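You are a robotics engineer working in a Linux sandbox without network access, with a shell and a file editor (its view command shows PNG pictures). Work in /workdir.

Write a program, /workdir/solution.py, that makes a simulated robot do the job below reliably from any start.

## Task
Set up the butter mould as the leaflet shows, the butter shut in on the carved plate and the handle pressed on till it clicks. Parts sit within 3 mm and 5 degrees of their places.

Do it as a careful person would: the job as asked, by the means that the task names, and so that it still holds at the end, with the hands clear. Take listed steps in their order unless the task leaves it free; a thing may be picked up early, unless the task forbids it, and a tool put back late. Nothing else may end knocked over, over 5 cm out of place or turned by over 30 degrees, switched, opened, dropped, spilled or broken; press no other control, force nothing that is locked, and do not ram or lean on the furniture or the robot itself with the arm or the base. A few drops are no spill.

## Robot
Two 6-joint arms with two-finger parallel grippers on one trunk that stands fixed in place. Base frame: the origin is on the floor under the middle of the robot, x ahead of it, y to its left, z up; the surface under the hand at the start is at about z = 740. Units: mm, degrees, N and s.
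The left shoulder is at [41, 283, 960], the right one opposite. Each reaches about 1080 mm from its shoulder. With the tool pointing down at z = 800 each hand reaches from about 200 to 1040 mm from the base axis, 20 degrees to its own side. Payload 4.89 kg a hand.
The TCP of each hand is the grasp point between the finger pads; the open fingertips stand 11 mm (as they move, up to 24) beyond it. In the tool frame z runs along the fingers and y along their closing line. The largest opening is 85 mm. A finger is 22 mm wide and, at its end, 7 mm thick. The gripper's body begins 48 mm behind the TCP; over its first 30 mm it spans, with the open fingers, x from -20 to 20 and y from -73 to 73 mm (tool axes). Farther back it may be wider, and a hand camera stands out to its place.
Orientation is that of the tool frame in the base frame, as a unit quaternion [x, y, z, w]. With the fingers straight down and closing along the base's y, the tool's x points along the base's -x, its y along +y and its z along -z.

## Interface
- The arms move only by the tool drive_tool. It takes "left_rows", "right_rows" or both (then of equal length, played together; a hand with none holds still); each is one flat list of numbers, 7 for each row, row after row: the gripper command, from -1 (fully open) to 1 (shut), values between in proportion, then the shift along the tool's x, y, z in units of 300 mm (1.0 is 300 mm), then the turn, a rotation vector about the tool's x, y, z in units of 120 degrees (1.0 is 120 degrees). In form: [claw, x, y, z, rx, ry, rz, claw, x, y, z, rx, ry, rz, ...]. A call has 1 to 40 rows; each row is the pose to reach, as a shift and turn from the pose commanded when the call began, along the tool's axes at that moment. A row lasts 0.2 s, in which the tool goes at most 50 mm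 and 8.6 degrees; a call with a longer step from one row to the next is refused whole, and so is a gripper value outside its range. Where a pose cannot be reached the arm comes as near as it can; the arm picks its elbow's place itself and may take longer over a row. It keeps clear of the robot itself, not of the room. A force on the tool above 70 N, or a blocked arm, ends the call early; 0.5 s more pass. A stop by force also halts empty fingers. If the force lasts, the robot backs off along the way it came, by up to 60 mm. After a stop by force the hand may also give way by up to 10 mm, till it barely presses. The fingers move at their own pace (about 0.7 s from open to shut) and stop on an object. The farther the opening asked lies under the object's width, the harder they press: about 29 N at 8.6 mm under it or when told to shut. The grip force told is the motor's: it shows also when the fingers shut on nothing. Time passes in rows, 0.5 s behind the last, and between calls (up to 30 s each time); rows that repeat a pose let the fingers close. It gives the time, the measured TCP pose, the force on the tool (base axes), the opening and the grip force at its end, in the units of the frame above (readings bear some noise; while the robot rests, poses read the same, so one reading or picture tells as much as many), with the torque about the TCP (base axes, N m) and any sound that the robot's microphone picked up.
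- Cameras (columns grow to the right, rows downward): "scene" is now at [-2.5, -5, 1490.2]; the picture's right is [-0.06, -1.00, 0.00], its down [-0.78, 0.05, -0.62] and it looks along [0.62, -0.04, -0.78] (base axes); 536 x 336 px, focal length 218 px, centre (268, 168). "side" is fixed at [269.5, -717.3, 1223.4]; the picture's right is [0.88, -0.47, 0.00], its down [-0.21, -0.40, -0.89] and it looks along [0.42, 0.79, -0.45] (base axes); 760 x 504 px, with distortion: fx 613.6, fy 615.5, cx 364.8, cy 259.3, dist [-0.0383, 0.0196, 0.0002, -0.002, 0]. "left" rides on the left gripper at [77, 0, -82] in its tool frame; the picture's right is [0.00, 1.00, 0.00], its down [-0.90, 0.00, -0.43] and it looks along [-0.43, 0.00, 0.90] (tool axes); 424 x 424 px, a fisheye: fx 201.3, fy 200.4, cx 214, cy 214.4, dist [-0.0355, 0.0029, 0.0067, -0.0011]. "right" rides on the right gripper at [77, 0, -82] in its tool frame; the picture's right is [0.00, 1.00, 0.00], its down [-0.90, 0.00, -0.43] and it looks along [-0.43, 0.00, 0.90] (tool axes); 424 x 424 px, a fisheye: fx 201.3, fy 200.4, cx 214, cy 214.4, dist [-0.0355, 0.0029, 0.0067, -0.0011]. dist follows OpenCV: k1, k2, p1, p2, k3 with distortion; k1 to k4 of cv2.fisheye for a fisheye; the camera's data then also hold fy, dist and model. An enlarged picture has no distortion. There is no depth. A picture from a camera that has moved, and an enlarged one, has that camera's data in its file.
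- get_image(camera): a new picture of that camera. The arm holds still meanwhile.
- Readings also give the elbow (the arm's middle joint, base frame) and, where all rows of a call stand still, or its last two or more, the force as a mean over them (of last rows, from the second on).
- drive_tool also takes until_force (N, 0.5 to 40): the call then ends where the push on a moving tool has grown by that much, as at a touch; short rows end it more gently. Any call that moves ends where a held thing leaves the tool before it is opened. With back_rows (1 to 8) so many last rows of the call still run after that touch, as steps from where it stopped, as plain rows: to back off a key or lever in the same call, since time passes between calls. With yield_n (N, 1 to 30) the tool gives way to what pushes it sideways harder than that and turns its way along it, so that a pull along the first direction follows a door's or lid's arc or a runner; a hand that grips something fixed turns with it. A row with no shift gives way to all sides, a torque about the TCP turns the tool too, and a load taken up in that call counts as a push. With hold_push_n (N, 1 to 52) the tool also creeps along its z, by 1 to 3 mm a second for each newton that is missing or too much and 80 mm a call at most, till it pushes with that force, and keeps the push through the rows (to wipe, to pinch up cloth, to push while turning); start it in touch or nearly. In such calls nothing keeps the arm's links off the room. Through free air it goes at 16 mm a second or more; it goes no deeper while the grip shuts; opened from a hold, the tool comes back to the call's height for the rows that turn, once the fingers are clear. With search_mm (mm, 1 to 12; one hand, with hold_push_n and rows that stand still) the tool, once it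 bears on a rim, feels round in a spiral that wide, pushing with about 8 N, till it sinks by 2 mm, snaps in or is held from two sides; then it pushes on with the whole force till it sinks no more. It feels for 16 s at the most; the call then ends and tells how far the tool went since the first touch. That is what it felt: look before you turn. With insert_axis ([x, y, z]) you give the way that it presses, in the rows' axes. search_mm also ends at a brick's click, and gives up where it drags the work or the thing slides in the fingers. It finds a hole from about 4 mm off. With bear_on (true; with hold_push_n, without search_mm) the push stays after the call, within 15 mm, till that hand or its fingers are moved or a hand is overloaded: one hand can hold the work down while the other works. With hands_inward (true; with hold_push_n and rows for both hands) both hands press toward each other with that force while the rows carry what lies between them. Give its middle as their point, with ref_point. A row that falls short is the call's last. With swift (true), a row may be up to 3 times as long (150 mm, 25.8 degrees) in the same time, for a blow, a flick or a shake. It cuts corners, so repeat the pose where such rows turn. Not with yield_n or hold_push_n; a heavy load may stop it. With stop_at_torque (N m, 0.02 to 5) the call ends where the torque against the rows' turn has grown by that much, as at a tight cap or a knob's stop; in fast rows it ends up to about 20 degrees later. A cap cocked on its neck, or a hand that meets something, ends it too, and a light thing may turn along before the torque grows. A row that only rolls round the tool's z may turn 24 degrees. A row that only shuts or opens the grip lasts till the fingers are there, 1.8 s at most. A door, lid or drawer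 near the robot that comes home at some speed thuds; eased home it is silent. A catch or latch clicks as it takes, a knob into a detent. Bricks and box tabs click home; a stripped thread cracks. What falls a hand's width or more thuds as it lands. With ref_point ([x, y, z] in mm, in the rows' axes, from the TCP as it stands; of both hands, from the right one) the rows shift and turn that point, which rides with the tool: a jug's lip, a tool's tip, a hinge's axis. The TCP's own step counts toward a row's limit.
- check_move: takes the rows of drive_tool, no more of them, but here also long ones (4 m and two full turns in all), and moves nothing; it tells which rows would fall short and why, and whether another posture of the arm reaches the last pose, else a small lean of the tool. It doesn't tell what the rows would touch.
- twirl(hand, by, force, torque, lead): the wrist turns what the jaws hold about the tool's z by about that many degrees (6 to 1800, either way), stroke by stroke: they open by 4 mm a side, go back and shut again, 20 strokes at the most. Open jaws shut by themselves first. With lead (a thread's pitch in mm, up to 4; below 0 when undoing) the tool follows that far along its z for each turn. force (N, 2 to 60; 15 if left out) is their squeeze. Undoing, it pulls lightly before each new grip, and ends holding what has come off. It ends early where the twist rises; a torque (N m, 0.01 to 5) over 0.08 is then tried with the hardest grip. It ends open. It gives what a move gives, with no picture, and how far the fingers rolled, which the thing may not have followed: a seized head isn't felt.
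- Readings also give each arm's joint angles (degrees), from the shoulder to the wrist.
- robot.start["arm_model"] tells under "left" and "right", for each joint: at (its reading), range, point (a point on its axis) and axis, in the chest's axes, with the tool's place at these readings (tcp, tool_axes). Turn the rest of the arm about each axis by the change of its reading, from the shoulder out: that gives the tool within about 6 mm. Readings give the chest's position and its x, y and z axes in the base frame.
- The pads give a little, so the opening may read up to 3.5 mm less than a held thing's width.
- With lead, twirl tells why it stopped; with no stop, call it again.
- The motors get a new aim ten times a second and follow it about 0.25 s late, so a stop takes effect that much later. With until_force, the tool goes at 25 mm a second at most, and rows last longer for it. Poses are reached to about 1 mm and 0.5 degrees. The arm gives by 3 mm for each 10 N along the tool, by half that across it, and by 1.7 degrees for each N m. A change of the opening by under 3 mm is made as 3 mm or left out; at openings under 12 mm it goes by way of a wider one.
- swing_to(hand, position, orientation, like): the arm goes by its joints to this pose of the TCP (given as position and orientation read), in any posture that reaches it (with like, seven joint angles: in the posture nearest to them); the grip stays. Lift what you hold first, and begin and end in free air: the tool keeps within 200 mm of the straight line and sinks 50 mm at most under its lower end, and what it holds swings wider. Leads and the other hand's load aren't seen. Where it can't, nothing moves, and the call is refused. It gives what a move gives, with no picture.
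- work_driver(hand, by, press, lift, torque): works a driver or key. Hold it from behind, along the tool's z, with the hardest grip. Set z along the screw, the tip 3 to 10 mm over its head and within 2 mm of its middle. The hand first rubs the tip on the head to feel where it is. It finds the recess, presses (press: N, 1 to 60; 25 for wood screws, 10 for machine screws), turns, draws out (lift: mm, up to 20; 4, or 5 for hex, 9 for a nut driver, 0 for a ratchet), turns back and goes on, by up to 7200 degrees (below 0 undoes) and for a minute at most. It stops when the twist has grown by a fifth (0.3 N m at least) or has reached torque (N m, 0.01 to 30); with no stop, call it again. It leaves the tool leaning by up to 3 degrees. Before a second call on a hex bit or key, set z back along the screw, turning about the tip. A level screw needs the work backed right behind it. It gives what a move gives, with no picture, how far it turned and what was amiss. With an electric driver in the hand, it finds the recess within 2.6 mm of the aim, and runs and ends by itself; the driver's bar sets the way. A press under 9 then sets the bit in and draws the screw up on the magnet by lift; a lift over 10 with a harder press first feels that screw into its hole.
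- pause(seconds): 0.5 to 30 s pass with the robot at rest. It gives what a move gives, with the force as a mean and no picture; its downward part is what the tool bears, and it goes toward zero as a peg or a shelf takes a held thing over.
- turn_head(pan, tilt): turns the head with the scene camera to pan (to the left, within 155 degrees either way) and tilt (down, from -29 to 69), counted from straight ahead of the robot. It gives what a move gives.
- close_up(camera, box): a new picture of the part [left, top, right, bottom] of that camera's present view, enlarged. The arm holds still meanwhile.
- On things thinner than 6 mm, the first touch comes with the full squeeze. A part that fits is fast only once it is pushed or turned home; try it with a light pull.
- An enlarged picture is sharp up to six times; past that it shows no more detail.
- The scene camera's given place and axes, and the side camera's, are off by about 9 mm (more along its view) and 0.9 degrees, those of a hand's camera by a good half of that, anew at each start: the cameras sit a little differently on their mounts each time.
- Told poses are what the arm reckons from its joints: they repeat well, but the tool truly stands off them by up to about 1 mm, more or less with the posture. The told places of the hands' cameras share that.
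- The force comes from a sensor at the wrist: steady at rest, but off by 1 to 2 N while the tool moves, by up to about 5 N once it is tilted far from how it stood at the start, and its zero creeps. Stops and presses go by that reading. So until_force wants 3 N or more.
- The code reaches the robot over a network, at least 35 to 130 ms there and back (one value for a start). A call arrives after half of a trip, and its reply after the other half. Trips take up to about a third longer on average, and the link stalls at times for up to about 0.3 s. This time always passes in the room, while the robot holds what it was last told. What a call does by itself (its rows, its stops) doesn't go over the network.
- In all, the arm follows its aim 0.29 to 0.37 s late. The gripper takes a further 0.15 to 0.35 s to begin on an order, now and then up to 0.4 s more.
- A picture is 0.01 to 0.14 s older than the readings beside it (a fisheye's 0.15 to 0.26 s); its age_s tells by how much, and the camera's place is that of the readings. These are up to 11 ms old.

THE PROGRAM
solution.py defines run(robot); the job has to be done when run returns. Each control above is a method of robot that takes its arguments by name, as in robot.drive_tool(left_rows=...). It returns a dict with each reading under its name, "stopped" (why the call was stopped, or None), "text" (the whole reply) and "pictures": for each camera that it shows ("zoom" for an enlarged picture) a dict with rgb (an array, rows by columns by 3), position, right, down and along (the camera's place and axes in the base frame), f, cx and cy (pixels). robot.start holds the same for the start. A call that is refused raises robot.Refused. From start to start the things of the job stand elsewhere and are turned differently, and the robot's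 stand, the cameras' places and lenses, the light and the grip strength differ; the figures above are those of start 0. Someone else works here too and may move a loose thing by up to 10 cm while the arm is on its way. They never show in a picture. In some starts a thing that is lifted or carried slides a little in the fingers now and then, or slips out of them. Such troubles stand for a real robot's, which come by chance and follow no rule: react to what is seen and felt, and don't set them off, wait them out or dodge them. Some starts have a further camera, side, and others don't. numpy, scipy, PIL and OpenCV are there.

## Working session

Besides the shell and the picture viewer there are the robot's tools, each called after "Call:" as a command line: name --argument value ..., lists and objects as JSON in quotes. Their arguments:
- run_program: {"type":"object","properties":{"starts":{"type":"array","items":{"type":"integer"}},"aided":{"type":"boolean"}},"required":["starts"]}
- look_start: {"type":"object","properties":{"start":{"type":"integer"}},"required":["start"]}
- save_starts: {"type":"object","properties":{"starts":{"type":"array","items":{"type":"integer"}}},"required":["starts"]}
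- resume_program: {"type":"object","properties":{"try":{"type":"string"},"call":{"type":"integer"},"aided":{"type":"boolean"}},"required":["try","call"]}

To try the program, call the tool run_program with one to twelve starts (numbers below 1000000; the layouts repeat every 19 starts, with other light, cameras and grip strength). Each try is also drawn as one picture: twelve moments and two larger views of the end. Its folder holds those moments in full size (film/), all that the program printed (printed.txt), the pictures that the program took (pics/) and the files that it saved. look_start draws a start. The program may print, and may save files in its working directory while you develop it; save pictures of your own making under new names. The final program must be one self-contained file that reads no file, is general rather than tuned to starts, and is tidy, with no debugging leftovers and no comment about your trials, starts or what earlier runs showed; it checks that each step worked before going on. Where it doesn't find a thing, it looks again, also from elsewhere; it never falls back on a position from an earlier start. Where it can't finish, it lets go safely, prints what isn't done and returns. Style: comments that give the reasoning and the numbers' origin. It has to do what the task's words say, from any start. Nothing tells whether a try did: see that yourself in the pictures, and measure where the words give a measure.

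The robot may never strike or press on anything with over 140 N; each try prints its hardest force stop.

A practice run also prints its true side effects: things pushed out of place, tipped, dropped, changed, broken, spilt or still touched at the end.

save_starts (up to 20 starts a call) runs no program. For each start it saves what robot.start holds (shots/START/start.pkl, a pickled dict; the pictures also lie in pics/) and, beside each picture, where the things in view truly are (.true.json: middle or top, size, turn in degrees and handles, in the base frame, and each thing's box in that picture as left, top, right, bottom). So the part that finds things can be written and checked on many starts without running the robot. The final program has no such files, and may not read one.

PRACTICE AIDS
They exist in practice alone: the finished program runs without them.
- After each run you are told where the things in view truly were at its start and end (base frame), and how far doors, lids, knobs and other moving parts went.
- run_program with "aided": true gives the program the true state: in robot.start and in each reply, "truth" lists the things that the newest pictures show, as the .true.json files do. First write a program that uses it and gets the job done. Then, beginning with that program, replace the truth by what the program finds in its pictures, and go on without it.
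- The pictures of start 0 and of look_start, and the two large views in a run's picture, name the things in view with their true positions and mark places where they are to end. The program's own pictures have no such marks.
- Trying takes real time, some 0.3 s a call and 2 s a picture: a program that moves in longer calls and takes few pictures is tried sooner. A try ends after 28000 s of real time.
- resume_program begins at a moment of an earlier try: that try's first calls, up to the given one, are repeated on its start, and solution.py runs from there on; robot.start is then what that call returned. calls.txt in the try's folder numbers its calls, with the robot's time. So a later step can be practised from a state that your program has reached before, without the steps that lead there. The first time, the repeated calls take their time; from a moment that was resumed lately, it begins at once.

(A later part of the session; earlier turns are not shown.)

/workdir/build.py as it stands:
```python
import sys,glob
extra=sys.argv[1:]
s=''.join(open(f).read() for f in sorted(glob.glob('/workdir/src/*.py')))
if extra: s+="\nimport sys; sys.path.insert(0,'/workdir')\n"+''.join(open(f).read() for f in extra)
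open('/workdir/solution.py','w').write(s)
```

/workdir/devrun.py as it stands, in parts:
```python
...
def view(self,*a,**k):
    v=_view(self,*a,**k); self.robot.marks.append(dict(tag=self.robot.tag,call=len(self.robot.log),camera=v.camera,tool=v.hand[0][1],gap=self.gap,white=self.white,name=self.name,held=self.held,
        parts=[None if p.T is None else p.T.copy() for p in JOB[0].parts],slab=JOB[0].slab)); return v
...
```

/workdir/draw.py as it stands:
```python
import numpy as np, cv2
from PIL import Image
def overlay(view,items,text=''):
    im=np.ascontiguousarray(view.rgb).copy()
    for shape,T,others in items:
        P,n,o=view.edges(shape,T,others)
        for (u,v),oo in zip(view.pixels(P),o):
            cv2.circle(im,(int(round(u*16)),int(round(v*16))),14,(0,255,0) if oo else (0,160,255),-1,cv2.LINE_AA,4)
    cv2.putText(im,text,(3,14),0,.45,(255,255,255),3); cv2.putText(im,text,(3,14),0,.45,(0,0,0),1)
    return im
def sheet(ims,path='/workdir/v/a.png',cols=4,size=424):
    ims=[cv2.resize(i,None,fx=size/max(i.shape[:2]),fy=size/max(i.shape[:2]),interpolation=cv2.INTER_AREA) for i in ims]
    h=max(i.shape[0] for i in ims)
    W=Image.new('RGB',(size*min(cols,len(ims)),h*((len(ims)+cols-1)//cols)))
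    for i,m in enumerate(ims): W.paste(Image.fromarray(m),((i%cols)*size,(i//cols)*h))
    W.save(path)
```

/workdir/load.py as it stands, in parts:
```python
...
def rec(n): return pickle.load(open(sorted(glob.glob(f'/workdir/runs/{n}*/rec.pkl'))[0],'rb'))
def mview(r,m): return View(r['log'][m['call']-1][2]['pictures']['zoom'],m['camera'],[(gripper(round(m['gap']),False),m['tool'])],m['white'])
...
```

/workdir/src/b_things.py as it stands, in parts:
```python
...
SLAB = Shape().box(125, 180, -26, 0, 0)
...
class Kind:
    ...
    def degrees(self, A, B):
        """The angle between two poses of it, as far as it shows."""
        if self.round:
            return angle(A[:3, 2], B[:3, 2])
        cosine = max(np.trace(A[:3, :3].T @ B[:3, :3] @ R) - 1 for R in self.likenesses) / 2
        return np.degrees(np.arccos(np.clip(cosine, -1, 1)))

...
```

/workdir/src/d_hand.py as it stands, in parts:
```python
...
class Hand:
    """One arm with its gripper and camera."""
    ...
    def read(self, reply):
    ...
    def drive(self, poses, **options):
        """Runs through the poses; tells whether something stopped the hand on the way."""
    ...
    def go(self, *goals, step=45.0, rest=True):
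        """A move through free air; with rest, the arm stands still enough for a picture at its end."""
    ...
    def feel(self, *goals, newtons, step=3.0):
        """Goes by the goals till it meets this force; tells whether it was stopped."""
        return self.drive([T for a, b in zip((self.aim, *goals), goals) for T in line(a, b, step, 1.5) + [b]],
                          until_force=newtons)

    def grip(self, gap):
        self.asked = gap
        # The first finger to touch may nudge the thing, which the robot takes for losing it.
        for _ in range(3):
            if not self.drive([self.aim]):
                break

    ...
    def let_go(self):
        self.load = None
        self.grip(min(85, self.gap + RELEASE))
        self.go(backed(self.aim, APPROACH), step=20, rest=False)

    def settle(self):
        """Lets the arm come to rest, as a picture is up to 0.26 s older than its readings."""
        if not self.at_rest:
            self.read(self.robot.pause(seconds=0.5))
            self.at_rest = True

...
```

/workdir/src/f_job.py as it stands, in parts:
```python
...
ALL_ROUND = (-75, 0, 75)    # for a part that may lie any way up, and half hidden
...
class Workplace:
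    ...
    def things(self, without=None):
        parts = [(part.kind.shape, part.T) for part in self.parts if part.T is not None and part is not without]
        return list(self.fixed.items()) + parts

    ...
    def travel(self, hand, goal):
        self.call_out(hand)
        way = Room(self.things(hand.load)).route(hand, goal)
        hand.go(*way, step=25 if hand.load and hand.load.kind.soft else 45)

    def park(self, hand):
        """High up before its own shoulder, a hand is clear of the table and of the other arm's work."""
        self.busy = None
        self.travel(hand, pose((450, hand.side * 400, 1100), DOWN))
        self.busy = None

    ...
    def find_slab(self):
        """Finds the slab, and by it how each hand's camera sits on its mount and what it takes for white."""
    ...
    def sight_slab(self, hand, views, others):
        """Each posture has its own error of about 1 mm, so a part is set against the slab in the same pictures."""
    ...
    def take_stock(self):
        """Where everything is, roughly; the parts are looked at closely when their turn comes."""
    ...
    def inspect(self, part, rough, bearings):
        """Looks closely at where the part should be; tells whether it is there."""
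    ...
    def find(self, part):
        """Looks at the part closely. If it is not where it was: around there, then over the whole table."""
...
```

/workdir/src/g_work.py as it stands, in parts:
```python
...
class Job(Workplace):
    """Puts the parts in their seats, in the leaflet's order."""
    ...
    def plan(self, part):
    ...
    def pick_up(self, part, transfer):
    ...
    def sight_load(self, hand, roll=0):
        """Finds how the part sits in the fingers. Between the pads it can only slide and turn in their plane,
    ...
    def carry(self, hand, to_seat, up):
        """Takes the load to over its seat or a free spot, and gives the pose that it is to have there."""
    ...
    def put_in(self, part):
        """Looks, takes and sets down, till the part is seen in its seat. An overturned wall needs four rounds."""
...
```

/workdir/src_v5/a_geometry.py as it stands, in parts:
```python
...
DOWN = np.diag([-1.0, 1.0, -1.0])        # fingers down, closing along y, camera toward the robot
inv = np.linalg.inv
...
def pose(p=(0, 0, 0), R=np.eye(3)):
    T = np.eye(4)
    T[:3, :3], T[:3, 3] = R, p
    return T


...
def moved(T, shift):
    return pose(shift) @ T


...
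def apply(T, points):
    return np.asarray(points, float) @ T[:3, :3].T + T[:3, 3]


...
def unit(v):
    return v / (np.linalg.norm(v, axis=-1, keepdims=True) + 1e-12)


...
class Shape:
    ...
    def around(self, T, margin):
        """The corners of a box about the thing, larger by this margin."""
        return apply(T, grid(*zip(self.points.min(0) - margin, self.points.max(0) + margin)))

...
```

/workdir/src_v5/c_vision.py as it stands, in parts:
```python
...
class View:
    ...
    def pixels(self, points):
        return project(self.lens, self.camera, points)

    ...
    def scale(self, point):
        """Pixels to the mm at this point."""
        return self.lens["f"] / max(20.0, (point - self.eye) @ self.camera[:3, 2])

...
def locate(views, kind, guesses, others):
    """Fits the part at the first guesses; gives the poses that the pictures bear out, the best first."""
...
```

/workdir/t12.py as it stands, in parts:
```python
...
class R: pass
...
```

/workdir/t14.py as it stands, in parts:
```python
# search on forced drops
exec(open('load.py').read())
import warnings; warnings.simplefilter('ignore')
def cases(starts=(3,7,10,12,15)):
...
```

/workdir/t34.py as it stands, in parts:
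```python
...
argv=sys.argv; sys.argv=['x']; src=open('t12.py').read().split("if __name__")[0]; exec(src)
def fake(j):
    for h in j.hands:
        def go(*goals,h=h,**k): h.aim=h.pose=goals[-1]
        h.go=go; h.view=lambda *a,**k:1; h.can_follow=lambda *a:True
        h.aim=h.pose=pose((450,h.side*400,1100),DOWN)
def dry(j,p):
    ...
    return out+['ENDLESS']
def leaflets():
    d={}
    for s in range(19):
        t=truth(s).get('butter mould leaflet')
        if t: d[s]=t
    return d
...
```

```bash
cd /workdir && cat t16.py exp6.py harness.py; cat t15.py | head -40
```

```text
# locate on cached candidates
exec(open('t14.py').read().split("if __name__")[0])
sel=[a for a in sys.argv[1:] if a!='-v']; V='-v' in sys.argv; ims=[]
for s,i,r,j,p,ms,last,tr in cases(sorted({int(a.split(':')[0]) for a in sel}) or (3,7,10,12,15)):
    if sel and f'{s}:{i}' not in sel and str(s) not in sel: continue
    vs=[mview(r,m) for m in ms[2:]]; o=j.things(p); sh=p.kind.shape
    tr=[t for t in tr if not any(q.T is not None and np.linalg.norm(q.T[:3,3]-t['centre'])<4 for q in j.parts)]
    G=pickle.load(open(f'/tmp/cand_{s}_{i}.pkl','rb'))
    near_truth=lambda T:any(np.linalg.norm(T[:3,3]-t['centre'])<12 and abs(angle(T[:3,2],Z)-t['tilt'])<16 for t in tr)
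    r0=next((k for k,T in enumerate(G) if near_truth(T)),None)
    L=[T for T in G if not sticks_in(sh,T,o,10)]
    rank=next((k for k,T in enumerate(L) if near_truth(T)),None)
    t1=time.process_time(); F=locate(vs,p.kind,iter(G),o); t2=time.process_time()
    ok=[match(T,tr) is not None for T in F]
    print(s,i,p.kind.name,'rank',r0,rank,'ok',''.join('x+'[k] for k in ok),'%.0f s'%(t2-t1),fmt(F[0]) if F else None,'' if ok and ok[0] else [(t['centre'],t['yaw'],t['tilt']) for t in tr],flush=True)
    if V:
        for T0 in L[:8]:
            near=best_views(vs,T0[:3,3]); T=fit(near,sh,home_in(near,sh,T0,o),o,reach=3)
            print('   ',fmt(T0),'->',fmt(T),len(near),'sup %.2f ev %.0f col %.2f'%(*evidence(near,sh,T,o),colour_match(near,p.kind,T,o)),sticks_in(sh,T,o),would_rest(sh,T,o),match(T,tr) is not None)
    if not(ok and ok[0]): ims+=[overlay(v,[(sh,F[0] if F else G[0],o)],f'{s}:{i}') for v in vs]
if ims: sheet(ims[:24],cols=6,size=330)
LIMIT=99
def job(robot):
    j=Job(robot); rng=np.random.default_rng(int(abs(robot.start['left_position'][0]*10+robot.start['right_position'][1]*10)))
    for h in j.hands: j.park(h)
    j.find_slab(); j.take_stock()
    for i in ([1,4,2,3] if rng.random()<.5 else [3,1,4,2])+[0,6,7]:
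        part=j.parts[i]
        try:
            if not j.inspect(part,part.T,BEARINGS,part.kind.rests): part.T=None; continue
            t=j.plan(part); j.pick_up(part,t); hand=t.hand
            goal=next(j.planner(part).goals(hand,t.to_seat,t.up,hand.held,hand.gap,hand.aim,SLACK))
            way=Room(j.things(part)).route(hand,moved(goal@inv(hand.held),(part.kind.entry+HOVER)*Z))
            poses=[T for a,b in zip([hand.aim]+way,way) for T in line(a,b)+[b]][:16]
            k=int(rng.integers(0,max(1,int(len(poses)*.6)))); poses=poses[:k+4]
            rows=hand.rows(poses[:k]); hand.asked=40 if i in(1,2,3,4) else 75; rows+=hand.rows(poses[k:])
            hand.load=None; hand.aim=poses[-1]; hand.read(robot.drive_tool(**{hand.name+'_rows':rows})); hand.at_rest=False
            last=poses[min(k+1,len(poses)-1)]@hand.held; part.T=None
            hand.go(moved(hand.aim,60*Z))
            centre=np.r_[last[:2,3],j.slab[2,3]+BOARD_Z]
            robot.tag='drop%d'%i; robot.marks.append(dict(tag='dropped',i=i,last=last))
            j.look(centre,150,(-35,35,75,0,-75)); robot.tag=''
            print('dropped',i,k,fmt(last),[(t['centre'],t['yaw'],t['tilt']) for t in robot.log[-1][2].get('truth',[]) if part.kind.name.split()[-1] in t['name'].split()[-1]])
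        except (Trouble,StopIteration) as e:
            print('skip',i,e); j.recover()
"""dev only: records every call"""
import pickle, time, traceback, numpy as np
class Rec:
    def __init__(s,robot):
        s.r=robot; s.start=robot.start; s.Refused=robot.Refused; s.log=[]; s.marks=[]; s.truth={}; s.clock=0
        s.note(robot.start)
    def note(s,r):
        for t in r.get('truth') or []: s.truth.setdefault(t['name'],[]).append(t)
    def __getattr__(s,name):
        f=getattr(s.r,name)
        def call(**kw):
            r=f(**kw); s.log.append((name,kw,r)); s.note(r); s.clock=r.get('clock',s.clock)
            if name in('drive_tool','pause'):
                extra=[l for l in r['text'].split('\n') if not l.startswith(('left','right','clock','chest','head'))]
                extra=[l.split('; the commanded')[0] for l in extra if 'changed by as much as was asked' not in l]
                if extra: print('   [%d] %s'%(len(s.log),' | '.join(extra)[:200]),file=open('log.txt','a'))
            return r
        return call
    def save(s):
        pickle.dump(dict(start=s.start,log=s.log,marks=s.marks),open('rec.pkl','wb'))
# cache candidates for locate tuning
exec(open('t14.py').read().split("if __name__")[0])
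import os
out={}
for s,i,r,j,p,ms,last,tr in cases([int(a) for a in sys.argv[1:]]):
    vs=[mview(r,m) for m in ms[2:]]; o=j.things(p)
    t0=time.process_time(); G=list(itertools.islice(candidates(vs,p.kind,o,np.r_[last[:2,3],j.slab[2,3]+TABLE_Z],150,9),100))
    pickle.dump(G,open(f'/tmp/cand_{s}_{i}.pkl','wb')); print(s,i,time.process_time()-t0,flush=True)
```

```bash
cd /workdir && ls /tmp/cand_* | wc -l; cat t14.py | head -30; cat > t36.py <<'EOF'
# plan on forced drops
import sys
sel=[int(a) for a in sys.argv[1:]]
exec(open('t34.py').read().split("def leaflets")[0])
exec(open('t14.py').read().split("if __name__")[0].replace("exec(open('load.py').read())",""))
import os
for s,i,r,j,p,ms,last,tr in cases(sel):
    f=f'/workdir/v/loc_{s}_{i}.pkl'
    if not os.path.exists(f):
        vs=[mview(r,m) for m in ms[2:]]; o=j.things(p)
        F=locate(vs,p.kind,iter(pickle.load(open(f'/tmp/cand_{s}_{i}.pkl','rb'))),o); pickle.dump(F[0],open(f,'wb'))
    p.T=T=pickle.load(open(f,'rb'))
    if p.kind.round:
        y = unit(np.cross(Z + 1e-3 * X, T[:3, 2])); p.T = pose(T[:3, 3], np.c_[np.cross(y, T[:3, 2]), y, T[:3, 2]])
    rb=R(); rb.start=r['start']; j.hands=[Hand(rb,'left'),Hand(rb,'right')]; j.busy=None; fake(j)
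    t0=time.time()
    try: o=dry(j,p)
    except Trouble as e: o=['FAIL',str(e)]
    print(s,i,p.kind.name,'rel',(T-j.slab)[:3,3].round(),'up',T[2,:3],o,'%.0fs'%(time.time()-t0),flush=True)
    p.T=T
EOF
export OMP_NUM_THREADS=1 OPENBLAS_NUM_THREADS=1; (timeout 570 python3 t36.py 3 7 > /tmp/a.txt 2>&1 &) ; timeout 570 python3 t36.py 10 12 15 > /tmp/b.txt 2>&1; cat /tmp/a.txt; echo; cat /tmp/b.txt
```

```text
30
# search on forced drops
exec(open('load.py').read())
import warnings; warnings.simplefilter('ignore')
def cases(starts=(3,7,10,12,15)):
  for s in starts:
    r=rec(f'026_start{s}'); known={}
    for d in [m for m in r['marks'] if m['tag']=='dropped']:
        i=d['i']; ms=[m for m in r['marks'] if m['tag']=='drop%d'%i]
        j=job_at(r,ms[0]['call']); p=j.parts[i]
        tr={}
        for m in ms:
            for t in r['log'][m['call']-1][2].get('truth',[]):
                if t['name']==NAMES[p.kind.name]: tr[tuple(t['centre'])]=t
        yield s,i,r,j,p,ms,d['last'],list(tr.values())
def match(T,tr):
    for t in tr:
        if np.linalg.norm(T[:3,3]-t['centre'])<5 and abs(angle(T[:3,2],Z)-t['tilt'])<7: return t
if __name__=='__main__':
  ims=[]; sel=sys.argv[1:]
  for s,i,r,j,p,ms,last,tr in cases(sorted({int(a.split(':')[0]) for a in sel}) or (3,7,10,12,15)):
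    if sel and f'{s}:{i}' not in sel and str(s) not in sel: continue
    vs=[mview(r,m) for m in ms[2:]]; o=j.things(p)
    tr=[t for t in tr if not any(q.T is not None and np.linalg.norm(q.T[:3,3]-t['centre'])<4 for q in j.parts)]
    t0=time.process_time(); G=list(itertools.islice(candidates(vs,p.kind,o,np.r_[last[:2,3],j.slab[2,3]+TABLE_Z],150,8),300)); t1=time.process_time()
    rank=next((k for k,T in enumerate([T for T in G if could_lie(p.kind.shape,T,o,10)]) if any(np.linalg.norm(T[:3,3]-t['centre'])<12 and abs(angle(T[:3,2],Z)-t['tilt'])<16 for t in tr)),None)
    F=locate(vs,p.kind,iter(G),o); t2=time.process_time()
    ok=[match(T,tr) is not None for T in F]
    print(s,i,p.kind.name,'rank',rank,'ok',''.join('x+'[k] for k in ok),'%.0f+%.0f s'%(t1-t0,t2-t1),eul(F[0]) if F else None,'' if ok and ok[0] else [(t['centre'],t['yaw'],t['tilt']) for t in tr],flush=True)
    if not(ok and ok[0]): ims+=[overlay(v,[(p.kind.shape,F[0] if F else G[0],o)],f'{s}:{i}') for v in vs]
  if ims: sheet(ims[:18],cols=6,size=330)
3 3 short end rel [155. -14.   1.] up [ 0.    0.01 -1.  ] ['r r0 l30', 'rS r0 l60'] 1s
3 1 long side rel [-48. 200.   6.] up [0.   0.18 0.98] ['l r-16 l6', 'lS r0 l0'] 7s
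3 4 short end rel [134. 216.  13.] up [-0. -0.  1.] ['lS r0 l0'] 0s
3 2 long side rel [ 7. 99.  3.] up [ 0.05 -1.    0.02] ['l r0 l33', 'lS r0 l60'] 1s
3 0 carved plate rel [ -25. -248.  -18.] up [-0.01  0.    1.  ] ['rS r0 l0'] 2s
3 6 presser rel [ 153. -220.   -8.] up [-0.    0.01  1.  ] ['rS r0 l1'] 1s
7 3 short end rel [ 85. 200.   2.] up [ 0.   -0.01  1.  ] ['lS r0 l1'] 0s
7 1 long side rel [ 20. 201.   7.] up [-0. -0.  1.] ['lS r0 l0'] 1s
7 4 short end rel [166.  24.   2.] up [-0.    0.01 -1.  ] ['r r0 l30', 'lS r0 l60'] 1s
7 2 long side rel [-34. 118.  30.] up [ 0.14 -0.    0.99] ['lS r0 l8'] 0s
7 0 carved plate rel [56. 13.  8.] up [ 0. -0.  1.] ['rS r0 l0'] 4s
7 6 presser rel [ -54. -204.   -7.] up [-0.   -0.04  1.  ] ['rS r0 l2'] 0s

10 3 short end rel [40. 70. 28.] up [-0.  0.  1.] ['lS r0 l0'] 1s
10 1 long side rel [103.  82. -14.] up [0.08 1.   0.04] ['l r0 l23', 'r r0 l30', 'lS r0 l60'] 5s
10 4 short end rel [25. 41.  5.] up [ 0.   -1.   -0.03] ['l r0 l2', 'r r0 l30', 'rS r0 l60'] 2s
10 2 long side rel [-41. 199.   7.] up [-0.    0.01  1.  ] ['lS r0 l1'] 0s
10 0 carved plate rel [ -21. -125.  -10.] up [0.21 0.18 0.96] ['rS r0 l16'] 2s
10 6 presser rel [-156.  -95.  -20.] up [-0.    0.01  1.  ] ['rS r0 l0'] 1s
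12 3 short end rel [ 95. 199.   3.] up [-0.    0.41  0.91] ['lS r0 l24'] 0s
12 1 long side rel [ 21. 197.   6.] up [-0.    0.01  1.  ] ['lS r0 l0'] 1s
12 4 short end rel [ 54. 159. -10.] up [ 0. -1.  0.] ['l r0 l30', 'lS r0 l60'] 2s
12 2 long side rel [-36. 121.  25.] up [ 0.27 -0.02  0.96] ['lS r0 l15'] 0s
12 0 carved plate rel [ -44. -181.  -18.] up [ 0.01 -0.01  1.  ] ['rS r0 l0'] 2s
12 6 presser rel [ 152. -203.   -8.] up [ 0.01 -0.    1.  ] ['rS r0 l1'] 0s
15 3 short end rel [38. 62. 27.] up [ 0. -0.  1.] ['lS r0 l0'] 0s
15 1 long side rel [115.  38.  -3.] up [-0.    0.84 -0.55] ['FAIL', 'there is no way to take the long side'] 2s
15 4 short end rel [ 93. 147.  14.] up [-0.01 -0.    1.  ] ['lS r0 l0'] 0s
15 2 long side rel [-49. 200.   9.] up [ 0.   -0.32  0.95] ['lS r0 l19'] 0s
15 0 carved plate rel [-117. -159.  -27.] up [ 0.02 -0.13  0.99] ['rS r0 l8'] 1s
15 6 presser rel [ -10. -125.   -7.] up [-0.01  0.    1.  ] ['l r16 l61', 'rS r0 l0'] 11s
```

```bash
cd /workdir && cat > exp8.py <<'EOF'
LIMIT=99
def job(robot):
    j=Job(robot)
    for h in j.hands: j.park(h)
    j.find_slab(); j.take_stock(); j.put_in(j.parts[0]); part=j.parts[5]; j.find(part)
    def off(): 
        e=inv(j.slab@part.seat)@part.T; return e[:3,3].round(1),round(part.kind.degrees(part.T,j.slab@part.seat),1)
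    for n,style in enumerate('ABCABC'):
        t=j.plan(part); j.pick_up(part,t); hand=t.hand
        goal=j.carry(hand,True,t.up); j.sight_load(hand)
        hand.go(moved(goal@inv(hand.held),29*Z),step=10); j.sight_load(hand); j.sight_slab(hand,[hand.view(SLAB.around(j.slab,6))],j.things())
        a=off(); hand.load=None; sq=hand.squeeze
        if style=='B': hand.grip(hand.asked+3.1)
        if style=='C': hand.grip(hand.asked+4.5)
        g=hand.gap
        hand.let_go()
        j.inspect(part,goal,ALL_ROUND); b=off()
        print(style,'before',a,'sq',sq,'gap',g,'after',b,'moved',(b[0]-a[0])[:2])
        if n in(0,1,2,3):
            want=np.array([[2.5,0,0],[0,2.5,0],[-2,2,0],[-2,-2,0]][n],float); shift=(j.slab@part.seat)[:3,:3]@want
            above=pose(part.T[:3,3]+(17+24+10)*Z,DOWN); hand.asked=0; j.travel(hand,above); f0=np.array(hand.reply[hand.name+'_force'])
            if n<2:
                st=hand.feel(moved(above,-13*Z),newtons=3,step=2); hand.settle(); f1=np.array(hand.reply[hand.name+'_force'])-f0
                touch=moved(above,(hand.pose-above)[2,3]*Z-0.8*Z)
                hand.drive([touch]*3+[moved(touch,shift*k/4) for k in(1,2,3,4,4,4,4)])
            else:
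                hand.go(moved(above,-8*Z),step=5); touch=hand.aim; f1=np.array(hand.reply[hand.name+'_force'])-f0
                hand.drive([touch]*8+[moved(touch,shift*k/4) for k in(1,2,3,4,4,4,4)],hold_push_n=4)
            f2=np.array(hand.reply[hand.name+'_force'])-f0; went=(hand.pose-above)[:3,3]
            hand.aim=hand.pose if n>=2 else hand.aim
            hand.go(moved(hand.aim,30*Z),step=10)
            j.inspect(part,part.T,ALL_ROUND); c=off()
            print('   drag',want,'f',f1,f2,'tool went',went,'after',c,'moved',(c[0]-b[0]))
    j.park(j.busy)
EOF
python3 build.py devrun.py exp8.py
```

```text
(no output)
```

Call:
run_program --starts '[22,23,56,59]'

```text
start 22: the program ran to its end; ended at 449 s after 247 calls; force stops 0; side effects: none; picture: runs/033_start22/film.png
truly, at the start (base frame, mm): carved plate middle [761.0, -299.0, 761.0], turned -34.0 degrees; long mould side middle [745.0, 150.0, 786.0], turned -90.0 degrees; short mould end middle [870.0, 150.0, 780.0], turned -90.0 degrees; long mould side middle [805.0, 150.0, 786.0], turned -90.0 degrees; short mould end middle [930.0, 150.0, 780.0], turned -90.0 degrees; cold butter pat middle [638.0, -160.0, 757.0], turned 104.0 degrees; mould presser middle [947.0, -268.0, 771.0], turned 120.0 degrees; presser handle middle [963.0, -173.0, 773.0], turned 47.0 degrees; grooved marble slab middle [785.0, -50.0, 765.0], turned -90.0 degrees
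truly, at the end (base frame, mm): carved plate middle [785.0, -50.0, 779.0], turned -89.0 degrees; long mould side middle [745.0, 150.0, 786.0], turned -90.0 degrees; short mould end middle [870.0, 150.0, 780.0], turned -90.0 degrees; long mould side middle [805.0, 150.0, 786.0], turned -90.0 degrees; short mould end middle [930.0, 150.0, 780.0], turned -90.0 degrees; cold butter pat middle [795.0, -50.0, 805.0], turned 90.0 degrees; mould presser middle [947.0, -268.0, 771.0], turned 120.0 degrees; presser handle middle [963.0, -173.0, 773.0], turned 47.0 degrees
truly, parts that move: linen top drawer slides from 0 (shut) to 230 (open) mm: 0 at the start, 0 to 0 on the way, 0 at the end
A before (array([-0.2, -0.1, 29. ]), np.float64(0.4)) sq 3.0 gap 43.2 after (array([-5.9,  1.9, -0.6]), np.float64(1.0)) moved [-5.7  2. ]
   drag [2.5 0.  0. ] f [-0.9  0.8  0.2] [-0.6 -0.1  1.3] tool went [  0.2    2.57 -11.01] after (array([-5.8,  1.9, -0.6]), np.float64(0.9)) moved [0.1 0.  0. ]
B before (array([-0.4,  0.3, 29.4]), np.float64(0.2)) sq 3.3 gap 46.4 after (array([-3.3,  0.1, -0.6]), np.float64(0.3)) moved [-2.9 -0.2]
   drag [0.  2.5 0. ] f [0.2 0.1 1.2] [1.7 0.2 2.2] tool went [ -2.26   0.14 -11.81] after (array([-3.3,  0.6, -0.4]), np.float64(1.7)) moved [0.  0.5 0.2]
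C before (array([ 0.9,  0.9, 29.2]), np.float64(0.6)) sq 3.0 gap 47.2 after (array([ 1.6, 14. , -0.5]), np.float64(0.1)) moved [ 0.7 13.1]
   drag [-2.  2.  0.] f [ 0.3 -0.4 -0.3] [0.6 1.9 3.8] tool went [ -1.55  -1.4  -12.26] after (array([ 1.4, 14. , -0.6]), np.float64(0.5)) moved [-0.2  0.  -0.1]
A before (array([-0.4, -0.2, 29.3]), np.float64(0.1)) sq 3.4 gap 43.2 after (array([-1.9,  7.5, -0.5]), np.float64(3.2)) moved [-1.5  7.7]
   drag [-2. -2.  0.] f [0.4 0.2 0.4] [-2.   1.7  4.7] tool went [  1.49  -0.92 -12.24] after (array([-1.9,  7.4, -0.6]), np.float64(3.3)) moved [ 0.  -0.1 -0.1]
B before (array([-0.4,  0.1, 29.1]), np.float64(0.1)) sq 3.1 gap 46.4 after (array([-5.2,  1.2, -0.5]), np.float64(2.5)) moved [-4.8  1.1]
C before (array([ 0.1,  0.2, 29.4]), np.float64(0.4)) sq 2.8 gap 47.2 after (array([-0.3, -9.9, -0.6]), np.float64(0.4)) moved [ -0.4 -10.1]

start 23: the program ran to its end; ended at 633 s after 273 calls; force stops 0; side effects: none; picture: runs/033_start23/film.png
truly, at the start (base frame, mm): carved plate middle [754.0, -50.0, 761.0], turned 12.0 degrees; long mould side middle [695.0, 300.0, 786.0], turned -90.0 degrees; short mould end middle [820.0, 300.0, 780.0], turned -90.0 degrees; long mould side middle [755.0, 300.0, 786.0], turned -90.0 degrees; short mould end middle [880.0, 300.0, 780.0], turned -90.0 degrees; cold butter pat middle [608.0, -107.0, 764.0], turned -74.0 degrees; mould presser middle [857.0, 22.0, 771.0], turned -90.0 degrees; presser handle middle [949.0, 205.0, 761.0], turned -137.0 degrees; grooved marble slab middle [735.0, 100.0, 765.0], turned -90.0 degrees; butter board middle [785.0, 100.0, 752.0], turned -90.0 degrees; pointed tree half middle [640.0, -168.0, 579.0], turned -90.0 degrees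; forked tree half middle [640.0, -65.0, 572.0], turned -90.0 degrees
truly, at the end (base frame, mm): carved plate middle [735.0, 99.0, 779.0], turned 90.0 degrees; long mould side middle [695.0, 300.0, 786.0], turned -90.0 degrees; short mould end middle [820.0, 300.0, 780.0], turned -90.0 degrees; long mould side middle [755.0, 300.0, 786.0], turned -90.0 degrees; short mould end middle [880.0, 300.0, 780.0], turned -90.0 degrees; cold butter pat middle [736.0, 96.0, 805.0], turned -95.0 degrees; mould presser middle [857.0, 22.0, 771.0], turned -90.0 degrees; presser handle middle [949.0, 205.0, 761.0], turned -137.0 degrees
Looking again, as the carved plate is no longer where it was.
A before (array([ 0.1,  1. , 28.8]), np.float64(0.5)) sq 2.7 gap 43.7 after (array([-7.9,  5.9, -1. ]), np.float64(1.1)) moved [-8.   4.9]
   drag [2.5 0.  0. ] f [0.1 0.3 1.2] [ 0.  -0.7  1.7] tool went [  0.03   2.1  -10.86] after (array([-8.1,  5.8, -0.5]), np.float64(4.9)) moved [-0.2 -0.1  0.5]
B before (array([ 0.2,  0.8, 28.8]), np.float64(1.0)) sq 2.6 gap 46.4 after (array([ 2. ,  2.2, -0.7]), np.float64(3.2)) moved [1.8 1.4]
   drag [0.  2.5 0. ] f [1.2 0.5 0.9] [1.3 0.6 1.6] tool went [ -2.17  -0.07 -10.94] after (array([ 2. ,  2.4, -0.8]), np.float64(3.9)) moved [ 0.   0.2 -0.1]
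C before (array([-0.6, -0.5, 29.6]), np.float64(1.0)) sq 3.8 gap 47.6 after (array([-2.3, -2.7, -1.1]), np.float64(1.8)) moved [-1.7 -2.2]
   drag [-2.  2.  0.] f [ 0.1 -0.6 -0.1] [1.4 2.1 3.9] tool went [ -1.66  -1.09 -11.87] after (array([-2.7, -2.4, -1. ]), np.float64(1.6)) moved [-0.4  0.3  0.1]
A before (array([-0. ,  0.2, 29.4]), np.float64(0.4)) sq 3.6 gap 43.7 after (array([ 1.2, -1. , -0.5]), np.float64(4.3)) moved [ 1.2 -1.2]
   drag [-2. -2.  0.] f [ 0.4 -0.3 -0.1] [-2.6  1.4  4.2] tool went [  2.29  -1.52 -12.09] after (array([ 1.1, -1.8, -1. ]), np.float64(4.3)) moved [-0.1 -0.8 -0.5]
B before (array([-0.1,  0.3, 29.5]), np.float64(0.8)) sq 2.6 gap 46.4 after (array([ 5. ,  0.3, -1.6]), np.float64(2.1)) moved [5.1 0. ]
C before (array([-0.3,  0.3, 29.2]), np.float64(0.7)) sq 3.2 gap 47.6 after (array([-3.3, -0.5, -1. ]), np.float64(5.9)) moved [-3.  -0.8]

start 56: the program ran to its end; ended at 287 s after 143 calls; force stops 0; side effects: mould butter broken; picture: runs/033_start56/film.png
truly, at the start (base frame, mm): carved plate middle [702.0, -169.0, 761.0], turned -101.0 degrees; long mould side middle [695.0, 300.0, 786.0], turned -90.0 degrees; short mould end middle [820.0, 300.0, 780.0], turned -90.0 degrees; long mould side middle [755.0, 300.0, 786.0], turned -90.0 degrees; short mould end middle [880.0, 300.0, 780.0], turned -90.0 degrees; cold butter pat middle [584.0, -70.0, 757.0], turned -149.0 degrees; mould presser middle [865.0, -107.0, 771.0], turned -73.0 degrees; presser handle middle [571.0, 97.0, 761.0], turned -31.0 degrees; grooved marble slab middle [735.0, 100.0, 765.0], turned -90.0 degrees; butter board middle [785.0, 100.0, 752.0], turned -90.0 degrees
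truly, at the end (base frame, mm): carved plate middle [735.0, 100.0, 779.0], turned -90.0 degrees; long mould side middle [695.0, 300.0, 786.0], turned -90.0 degrees; short mould end middle [820.0, 300.0, 780.0], turned -90.0 degrees; long mould side middle [755.0, 300.0, 786.0], turned -90.0 degrees; short mould end middle [880.0, 300.0, 780.0], turned -90.0 degrees; cold butter pat middle [737.0, 100.0, 805.0], turned -92.0 degrees; mould presser middle [865.0, -107.0, 771.0], turned -73.0 degrees; presser handle middle [571.0, 97.0, 761.0], turned -31.0 degrees; grooved marble slab middle [735.0, 100.0, 765.0], turned -90.0 degrees; butter board middle [785.0, 100.0, 752.0], turned -90.0 degrees; pastry board middle [780.0, 100.0, 534.0], turned -90.0 degrees; butter mould leaflet middle [1101.0, 150.0, 873.0], turned -84.0 degrees
truly, parts that move: linen top drawer slides from 0 (shut) to 230 (open) mm: 0 at the start, 0 to 0 on the way, 0 at the end
A before (array([-0.4, -1. , 28.7]), np.float64(0.4)) sq 3.8 gap 43.2 after (array([ 11. , -36.9,  -4. ]), np.float64(20.7)) moved [ 11.4 -35.9]
   drag [2.5 0.  0. ] f [ 0.6 -0.2  0.6] [ 0.1 -0.3  0.4] tool went [-0.01  2.39 -6.13] after (array([ 11.5, -37.4,  -4.4]), np.float64(20.2)) moved [ 0.5 -0.5 -0.4]
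B before (array([-0.1, -0.1, 29.7]), np.float64(0.2)) sq 3.8 gap 46.1 after (array([ 0.2, -1.2, -0.2]), np.float64(1.7)) moved [ 0.3 -1.1]
   drag [0.  2.5 0. ] f [-0.4  0.6  0.6] [0.9 0.7 2.1] tool went [ -1.88  -0.35 -11.2 ] after (array([ 0.2, -1.2, -0.2]), np.float64(2.0)) moved [0. 0. 0.]
Traceback (most recent call last):
  File "solution.py", line 1773, in run
    try: (globals().get('job') or _run)(robot)
         ~~~~~~~~~~~~~~~~~~~~~~~~~~~~~~^^^^^^^
  File "solution.py", line 1785, in job
    t=j.plan(part); j.pick_up(part,t); hand=t.hand
                    ~~~~~~~~~^^^^^^^^
  File "solution.py", line 1719, in g
    out=f(self,*a,**k)
  File "solution.py", line 1511, in pick_up
    raise Trouble(f"the fingers did not close on the {kind.name} as they should")
<run_path>.Trouble: the fingers did not close on the butter as they should

start 59: the program ran to its end; ended at 477 s after 249 calls; force stops 0; side effects: none; picture: runs/033_start59/film.png
truly, at the start (base frame, mm): carved plate middle [696.0, -134.0, 761.0], turned 168.0 degrees; long mould side middle [745.0, 250.0, 786.0], turned -90.0 degrees; short mould end middle [870.0, 250.0, 780.0], turned -90.0 degrees; long mould side middle [805.0, 250.0, 786.0], turned -90.0 degrees; short mould end middle [930.0, 250.0, 780.0], turned -90.0 degrees; cold butter pat middle [834.0, -92.0, 769.0], turned 14.0 degrees; mould presser middle [951.0, -215.0, 771.0], turned 180.0 degrees; presser handle middle [895.0, 13.0, 773.0], turned -144.0 degrees; grooved marble slab middle [785.0, 50.0, 765.0], turned -90.0 degrees; butter board middle [835.0, 50.0, 752.0], turned -90.0 degrees
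truly, at the end (base frame, mm): carved plate middle [785.0, 49.0, 779.0], turned 90.0 degrees; long mould side middle [745.0, 250.0, 786.0], turned -90.0 degrees; short mould end middle [870.0, 250.0, 780.0], turned -90.0 degrees; long mould side middle [805.0, 250.0, 786.0], turned -90.0 degrees; short mould end middle [930.0, 250.0, 780.0], turned -90.0 degrees; cold butter pat middle [786.0, 44.0, 805.0], turned 91.0 degrees; mould presser middle [951.0, -215.0, 771.0], turned 180.0 degrees; presser handle middle [895.0, 13.0, 773.0], turned -144.0 degrees
A before (array([-0.1, -0.3, 29.1]), np.float64(0.5)) sq 2.7 gap 43.5 after (array([-0.8,  0.2, -0.5]), np.float64(1.2)) moved [-0.7  0.5]
   drag [2.5 0.  0. ] f [0.3 0.2 0.9] [-0.3 -0.1  1.1] tool went [ -0.46   2.7  -10.82] after (array([-0.8,  0.2, -0.5]), np.float64(1.3)) moved [0. 0. 0.]
B before (array([-0.2, -0.1, 28.9]), np.float64(0.3)) sq 3.1 gap 46.4 after (array([ -1.1, -28.9,  -1.6]), np.float64(23.4)) moved [ -0.9 -28.8]
   drag [0.  2.5 0. ] f [-0.2  0.2  0.1] [ 0.2  0.3 -0.3] tool went [-2.4  -0.23 -6.29] after (array([ -1.1, -29. ,  -1.6]), np.float64(23.9)) moved [ 0.  -0.1  0. ]
C before (array([ 1.4, -0.5, 29.8]), np.float64(0.4)) sq 3.2 gap 47.3 after (array([ 0.3,  1.7, -0.6]), np.float64(3.9)) moved [-1.1  2.2]
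   drag [-2.  2.  0.] f [-0.4 -0.3  0.5] [0.5 1.8 4.6] tool went [ -1.29  -1.42 -11.84] after (array([ 0. ,  1.8, -0.6]), np.float64(4.0)) moved [-0.3  0.1  0. ]
A before (array([ 0.2, -0.4, 29.6]), np.float64(0.2)) sq 3.1 gap 43.5 after (array([ 6.7, 19.4, -0.1]), np.float64(14.0)) moved [ 6.5 19.8]
   drag [-2. -2.  0.] f [-0.2 -0.3  0.1] [-1.6  2.2  4.5] tool went [  1.83  -1.68 -12.46] after (array([ 6.6, 19.1, -0.5]), np.float64(13.9)) moved [-0.1 -0.3 -0.4]
B before (array([ 0.4, -0.9, 29.4]), np.float64(0.2)) sq 3.1 gap 46.4 after (array([-6.2, -0.5, -0.8]), np.float64(0.2)) moved [-6.6  0.4]
C before (array([-0.3, -0.3, 29.2]), np.float64(0.3)) sq 2.9 gap 47.3 after (array([-5.8, -0.8, -0.6]), np.float64(1.0)) moved [-5.5 -0.5]
```

```bash
cd /workdir
for s in 031_start45 031_start48 031_start50 031_start53 031_start55 032_start68 032_start54 032_start59 032_start56; do echo $s; grep -E "inspect (butter|presser|handle) True seat" runs/$s/log.txt | cut -c1-90; grep astray runs/$s/log.txt | tail -1 | tr "'" '\n' | grep seat | tail -7 | tr '\n' ' '; echo; done
```

```text
031_start45
211   387 inspect butter True seat[0.1 0.3 -0.4 0.8 0.5 0.2] {'sup': 0.97} cpu 1
238   432 inspect presser True seat[-0.0 0.1 -0.8 0.3 -0.1 179.4] {'sup': 0.99} cpu 0
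287   517 inspect handle True seat[0.4 0.2 1.0 0.0 0.1 160.8] {'sup': 1.0} cpu 0
seat[-0.2 -0.3 -0.5 0.3 -0.1 0.1] seat[-0.3 -0.0 -0.7 0.2 0.0 0.1] seat[0.7 -0.1 -0.8 0.1 0.1 -0.1] seat[0.4 -0.1 -0.7 -0.1 -0.0 -179.9] seat[0.1 0.3 -0.4 0.8 0.5 0.2] seat[-0.4 -0.2 -1.3 1.5 1.1 179.7] seat[0.6 0.3 -0.6 0.2 -0.1 160.8] 
031_start48
210   402 inspect butter True seat[-0.2 0.4 0.3 -3.0 -0.6 -179.8] {'sup': 1.0} cpu 0
237   449 inspect presser True seat[-0.0 -0.0 -0.9 -0.3 -0.2 -0.3] {'sup': 0.99} cpu 0
264   493 inspect handle True seat[0.3 0.0 1.2 -0.0 0.1 -160.5] {'sup': 0.97} cpu 0
seat[0.3 0.1 -0.5 0.1 -0.1 0.2] seat[0.5 0.3 -0.7 0.1 0.1 0.2] seat[0.3 0.8 -0.6 -0.0 -0.1 179.6] seat[-0.4 0.8 -0.7 -0.8 0.0 179.8] seat[-0.2 0.4 0.3 -3.0 -0.6 -179.8] seat[0.2 -0.5 -1.2 -0.4 -0.1 -0.4] seat[0.5 0.2 -0.5 0.3 0.2 -160.5] 
031_start50
210   409 inspect butter True seat[-1.0 1.0 -0.3 0.2 -0.6 -1.0] {'sup': 0.88} cpu 0
237   455 inspect presser True seat[0.1 0.4 -0.6 0.3 -0.0 180.0] {'sup': 1.0} cpu 0
265   500 inspect handle True seat[0.2 0.1 1.0 0.0 0.4 139.9] {'sup': 1.0} cpu 0
seat[-0.1 -0.1 -0.4 -0.2 -0.1 -0.1] seat[-0.4 0.2 -0.6 -0.1 -0.0 -0.1] seat[-0.0 -0.6 -0.5 -0.1 -0.2 -179.8] seat[0.2 -0.0 -0.7 -0.0 0.2 -179.8] seat[-1.0 1.0 -0.3 0.2 -0.6 -1.0] seat[0.1 -0.3 -1.1 0.4 0.1 -179.9] seat[0.4 0.1 -0.4 -0.1 0.4 139.9] 
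031_start53
256   492 inspect butter True seat[0.1 -0.6 -0.3 -178.9 0.0 -179.5] {'sup': 0.74} cpu 1
283   537 inspect presser True seat[-0.4 0.0 -0.8 -0.0 -0.3 0.3] {'sup': 0.99} cpu 0
310   579 inspect handle True seat[0.2 -0.6 1.2 0.1 0.2 62.7] {'sup': 0.97} cpu 0
seat[0.1 -1.3 -0.4 1.2 -0.2 0.1] seat[-0.2 -0.6 -0.5 -0.3 0.1 0.1] seat[1.1 0.1 -0.7 0.0 -0.2 179.9] seat[0.9 0.4 -0.6 0.1 -0.2 -179.9] seat[0.1 -0.6 -0.3 -178.9 0.0 -179.5] seat[-0.2 -0.7 -1.1 0.1 -0.3 0.2] seat[0.8 -0.2 -0.4 0.0 0.0 62.6] 
031_start55
210   391 inspect butter True seat[0.2 0.2 -0.2 -1.4 -0.4 179.9] {'sup': 0.99} cpu 1
279   529 inspect presser True seat[0.0 0.5 -0.5 -0.5 0.1 -0.2] {'sup': 0.99} cpu 0
307   575 inspect handle True seat[-1.0 -0.3 0.9 0.0 0.5 143.4] {'sup': 0.7} cpu 0
seat[-0.1 0.1 -0.7 0.4 -0.3 0.3] seat[-0.1 -0.2 -0.7 0.5 -0.1 0.1] seat[0.3 0.1 -1.3 -0.5 0.2 -180.0] seat[0.3 -0.1 -1.2 0.1 -0.1 0.2] seat[0.2 0.2 -0.2 -1.4 -0.4 179.9] seat[-0.3 -0.1 -1.3 -0.8 -0.4 0.1] seat[0.4 -0.2 -0.8 0.1 0.2 143.4] 
032_start68
276   526 inspect butter True seat[0.6 -0.6 -0.2 -1.4 -0.3 -179.5] {'sup': 0.92} cpu 0
303   572 inspect presser True seat[0.7 -0.2 -0.6 -0.3 0.1 0.0] {'sup': 0.99} cpu 0
330   612 inspect handle True seat[0.9 0.8 1.1 0.0 0.5 139.6] {'sup': 1.0} cpu 0
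seat[-0.1 -0.1 -0.1 -0.3 -0.1 0.2] seat[0.6 0.6 -0.8 0.4 -0.4 0.1] seat[-0.1 0.2 -0.4 -0.1 -0.1 179.9] seat[-0.5 -0.0 -0.1 -0.1 -0.0 -179.9] seat[0.6 -0.6 -0.2 -1.4 -0.3 -179.5] seat[0.8 -0.5 -0.7 -0.9 -0.3 0.0] seat[0.7 0.9 0.1 0.0 0.4 139.7] 
032_start54
253   461 inspect butter True seat[-0.1 1.5 -0.5 0.1 -1.0 179.7] {'sup': 0.92} cpu 0
280   506 inspect presser True seat[0.3 -0.0 -0.9 -0.4 -0.2 -180.0] {'sup': 0.91} cpu 0
307   547 inspect handle True seat[0.2 -0.0 1.3 0.0 0.1 126.8] {'sup': 1.0} cpu 0
seat[0.2 -0.3 -0.4 -0.1 -0.1 -0.1] seat[0.1 0.1 -0.6 0.2 0.0 -0.2] seat[0.0 0.1 -0.6 0.0 -0.1 179.8] seat[0.1 0.0 -0.5 0.1 -0.1 -179.8] seat[-0.1 1.5 -0.5 0.1 -1.0 179.7] seat[0.5 -0.5 -1.0 0.9 -0.1 -179.6] seat[0.7 0.4 -0.2 0.0 0.1 126.8] 
032_start59
210   379 inspect butter True seat[-2.3 -1.2 -0.3 0.4 -0.1 0.5] {'sup': 0.92} cpu 1
253   459 inspect presser True seat[-0.2 -0.2 -0.8 0.1 -0.0 179.7] {'sup': 1.0} cpu 1
288   510 inspect handle True seat[1.0 -0.2 1.0 0.0 0.1 165.7] {'sup': 0.97} cpu 0
seat[-0.6 -0.1 -0.5 1.2 0.1 -0.0] seat[-0.6 0.2 -0.7 0.5 0.2 -0.2] seat[0.4 -0.9 -1.1 -0.0 -0.2 -0.1] seat[0.6 -0.2 -1.1 -0.0 0.2 0.2] seat[-2.3 -1.2 -0.3 0.4 -0.1 0.5] seat[-0.2 -1.4 -1.2 -0.2 -0.2 179.8] seat[1.5 -0.4 -0.8 -0.1 0.1 165.6] 
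032_start56
209   382 inspect butter True seat[2.3 0.8 -0.4 1.2 -0.2 0.4] {'sup': 1.0} cpu 0
238   433 inspect presser True seat[0.2 -1.3 -1.2 1.9 0.5 179.7] {'sup': 0.99} cpu 0
292   529 inspect handle True seat[2.4 0.2 1.1 0.0 0.6 138.3] {'sup': 0.55} cpu 0
seat[0.6 -1.0 -0.0 1.4 -0.2 0.2] seat[0.6 -0.8 -0.4 1.2 0.0 0.0] seat[0.9 0.6 -0.4 0.1 -0.0 180.0] seat[0.8 1.0 -0.3 0.2 -0.1 -180.0] seat[2.3 0.8 -0.4 1.2 -0.2 0.4] seat[-0.1 -2.0 -1.0 1.6 0.3 -179.9] seat[2.3 0.1 -0.3 -0.0 0.4 138.4] 
```

```bash
cd /workdir && grep -E "inspect (butter|presser|handle) True seat" runs/031_start49/log.txt | cut -c1-90; cat draw.py; cat > t37.py <<'EOF'
exec(open('load.py').read())
ims=[]
for n,c in (('031_start45',211),('031_start48',210),('032_start68',276),('031_start49',None)):
    r=rec(n)
    if c is None: c=[int(l.split()[0]) for l in open(f'runs/{n}/log.txt') if 'inspect butter True seat' in l][0]
    ms=[m for m in r['marks'] if 'call' in m and m['call']<=c][-3:]
    for m in ms:
        v=mview(r,m); px=v.pixels(apply(m['slab'],(0,0,45))); s=v.scale(apply(m['slab'],(0,0,45)))*62
        M=np.array([[225/s,0,225-px[0]*225/s],[0,225/s,225-px[1]*225/s]])
        ims.append(cv2.warpAffine(v.rgb,M,(450,450),flags=cv2.INTER_CUBIC))
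cv2.imwrite('v/a.png',np.hstack([np.vstack(ims[i:i+3]) for i in range(0,12,3)])[...,::-1])
EOF
python3 t37.py
```

```text
209   385 inspect butter True seat[-2.2 0.2 0.3 1.2 0.2 -0.0] {'sup': 0.94} cpu 1
import numpy as np, cv2
from PIL import Image
def overlay(view,items,text=''):
    im=np.ascontiguousarray(view.rgb).copy()
    for shape,T,others in items:
        P,n,o=view.edges(shape,T,others)
        for (u,v),oo in zip(view.pixels(P),o):
            cv2.circle(im,(int(round(u*16)),int(round(v*16))),14,(0,255,0) if oo else (0,160,255),-1,cv2.LINE_AA,4)
    cv2.putText(im,text,(3,14),0,.45,(255,255,255),3); cv2.putText(im,text,(3,14),0,.45,(0,0,0),1)
    return im
def sheet(ims,path='/workdir/v/a.png',cols=4,size=424):
    ims=[cv2.resize(i,None,fx=size/max(i.shape[:2]),fy=size/max(i.shape[:2]),interpolation=cv2.INTER_AREA) for i in ims]
    h=max(i.shape[0] for i in ims)
    W=Image.new('RGB',(size*min(cols,len(ims)),h*((len(ims)+cols-1)//cols)))
    for i,m in enumerate(ims): W.paste(Image.fromarray(m),((i%cols)*size,(i//cols)*h))
    W.save(path)
```

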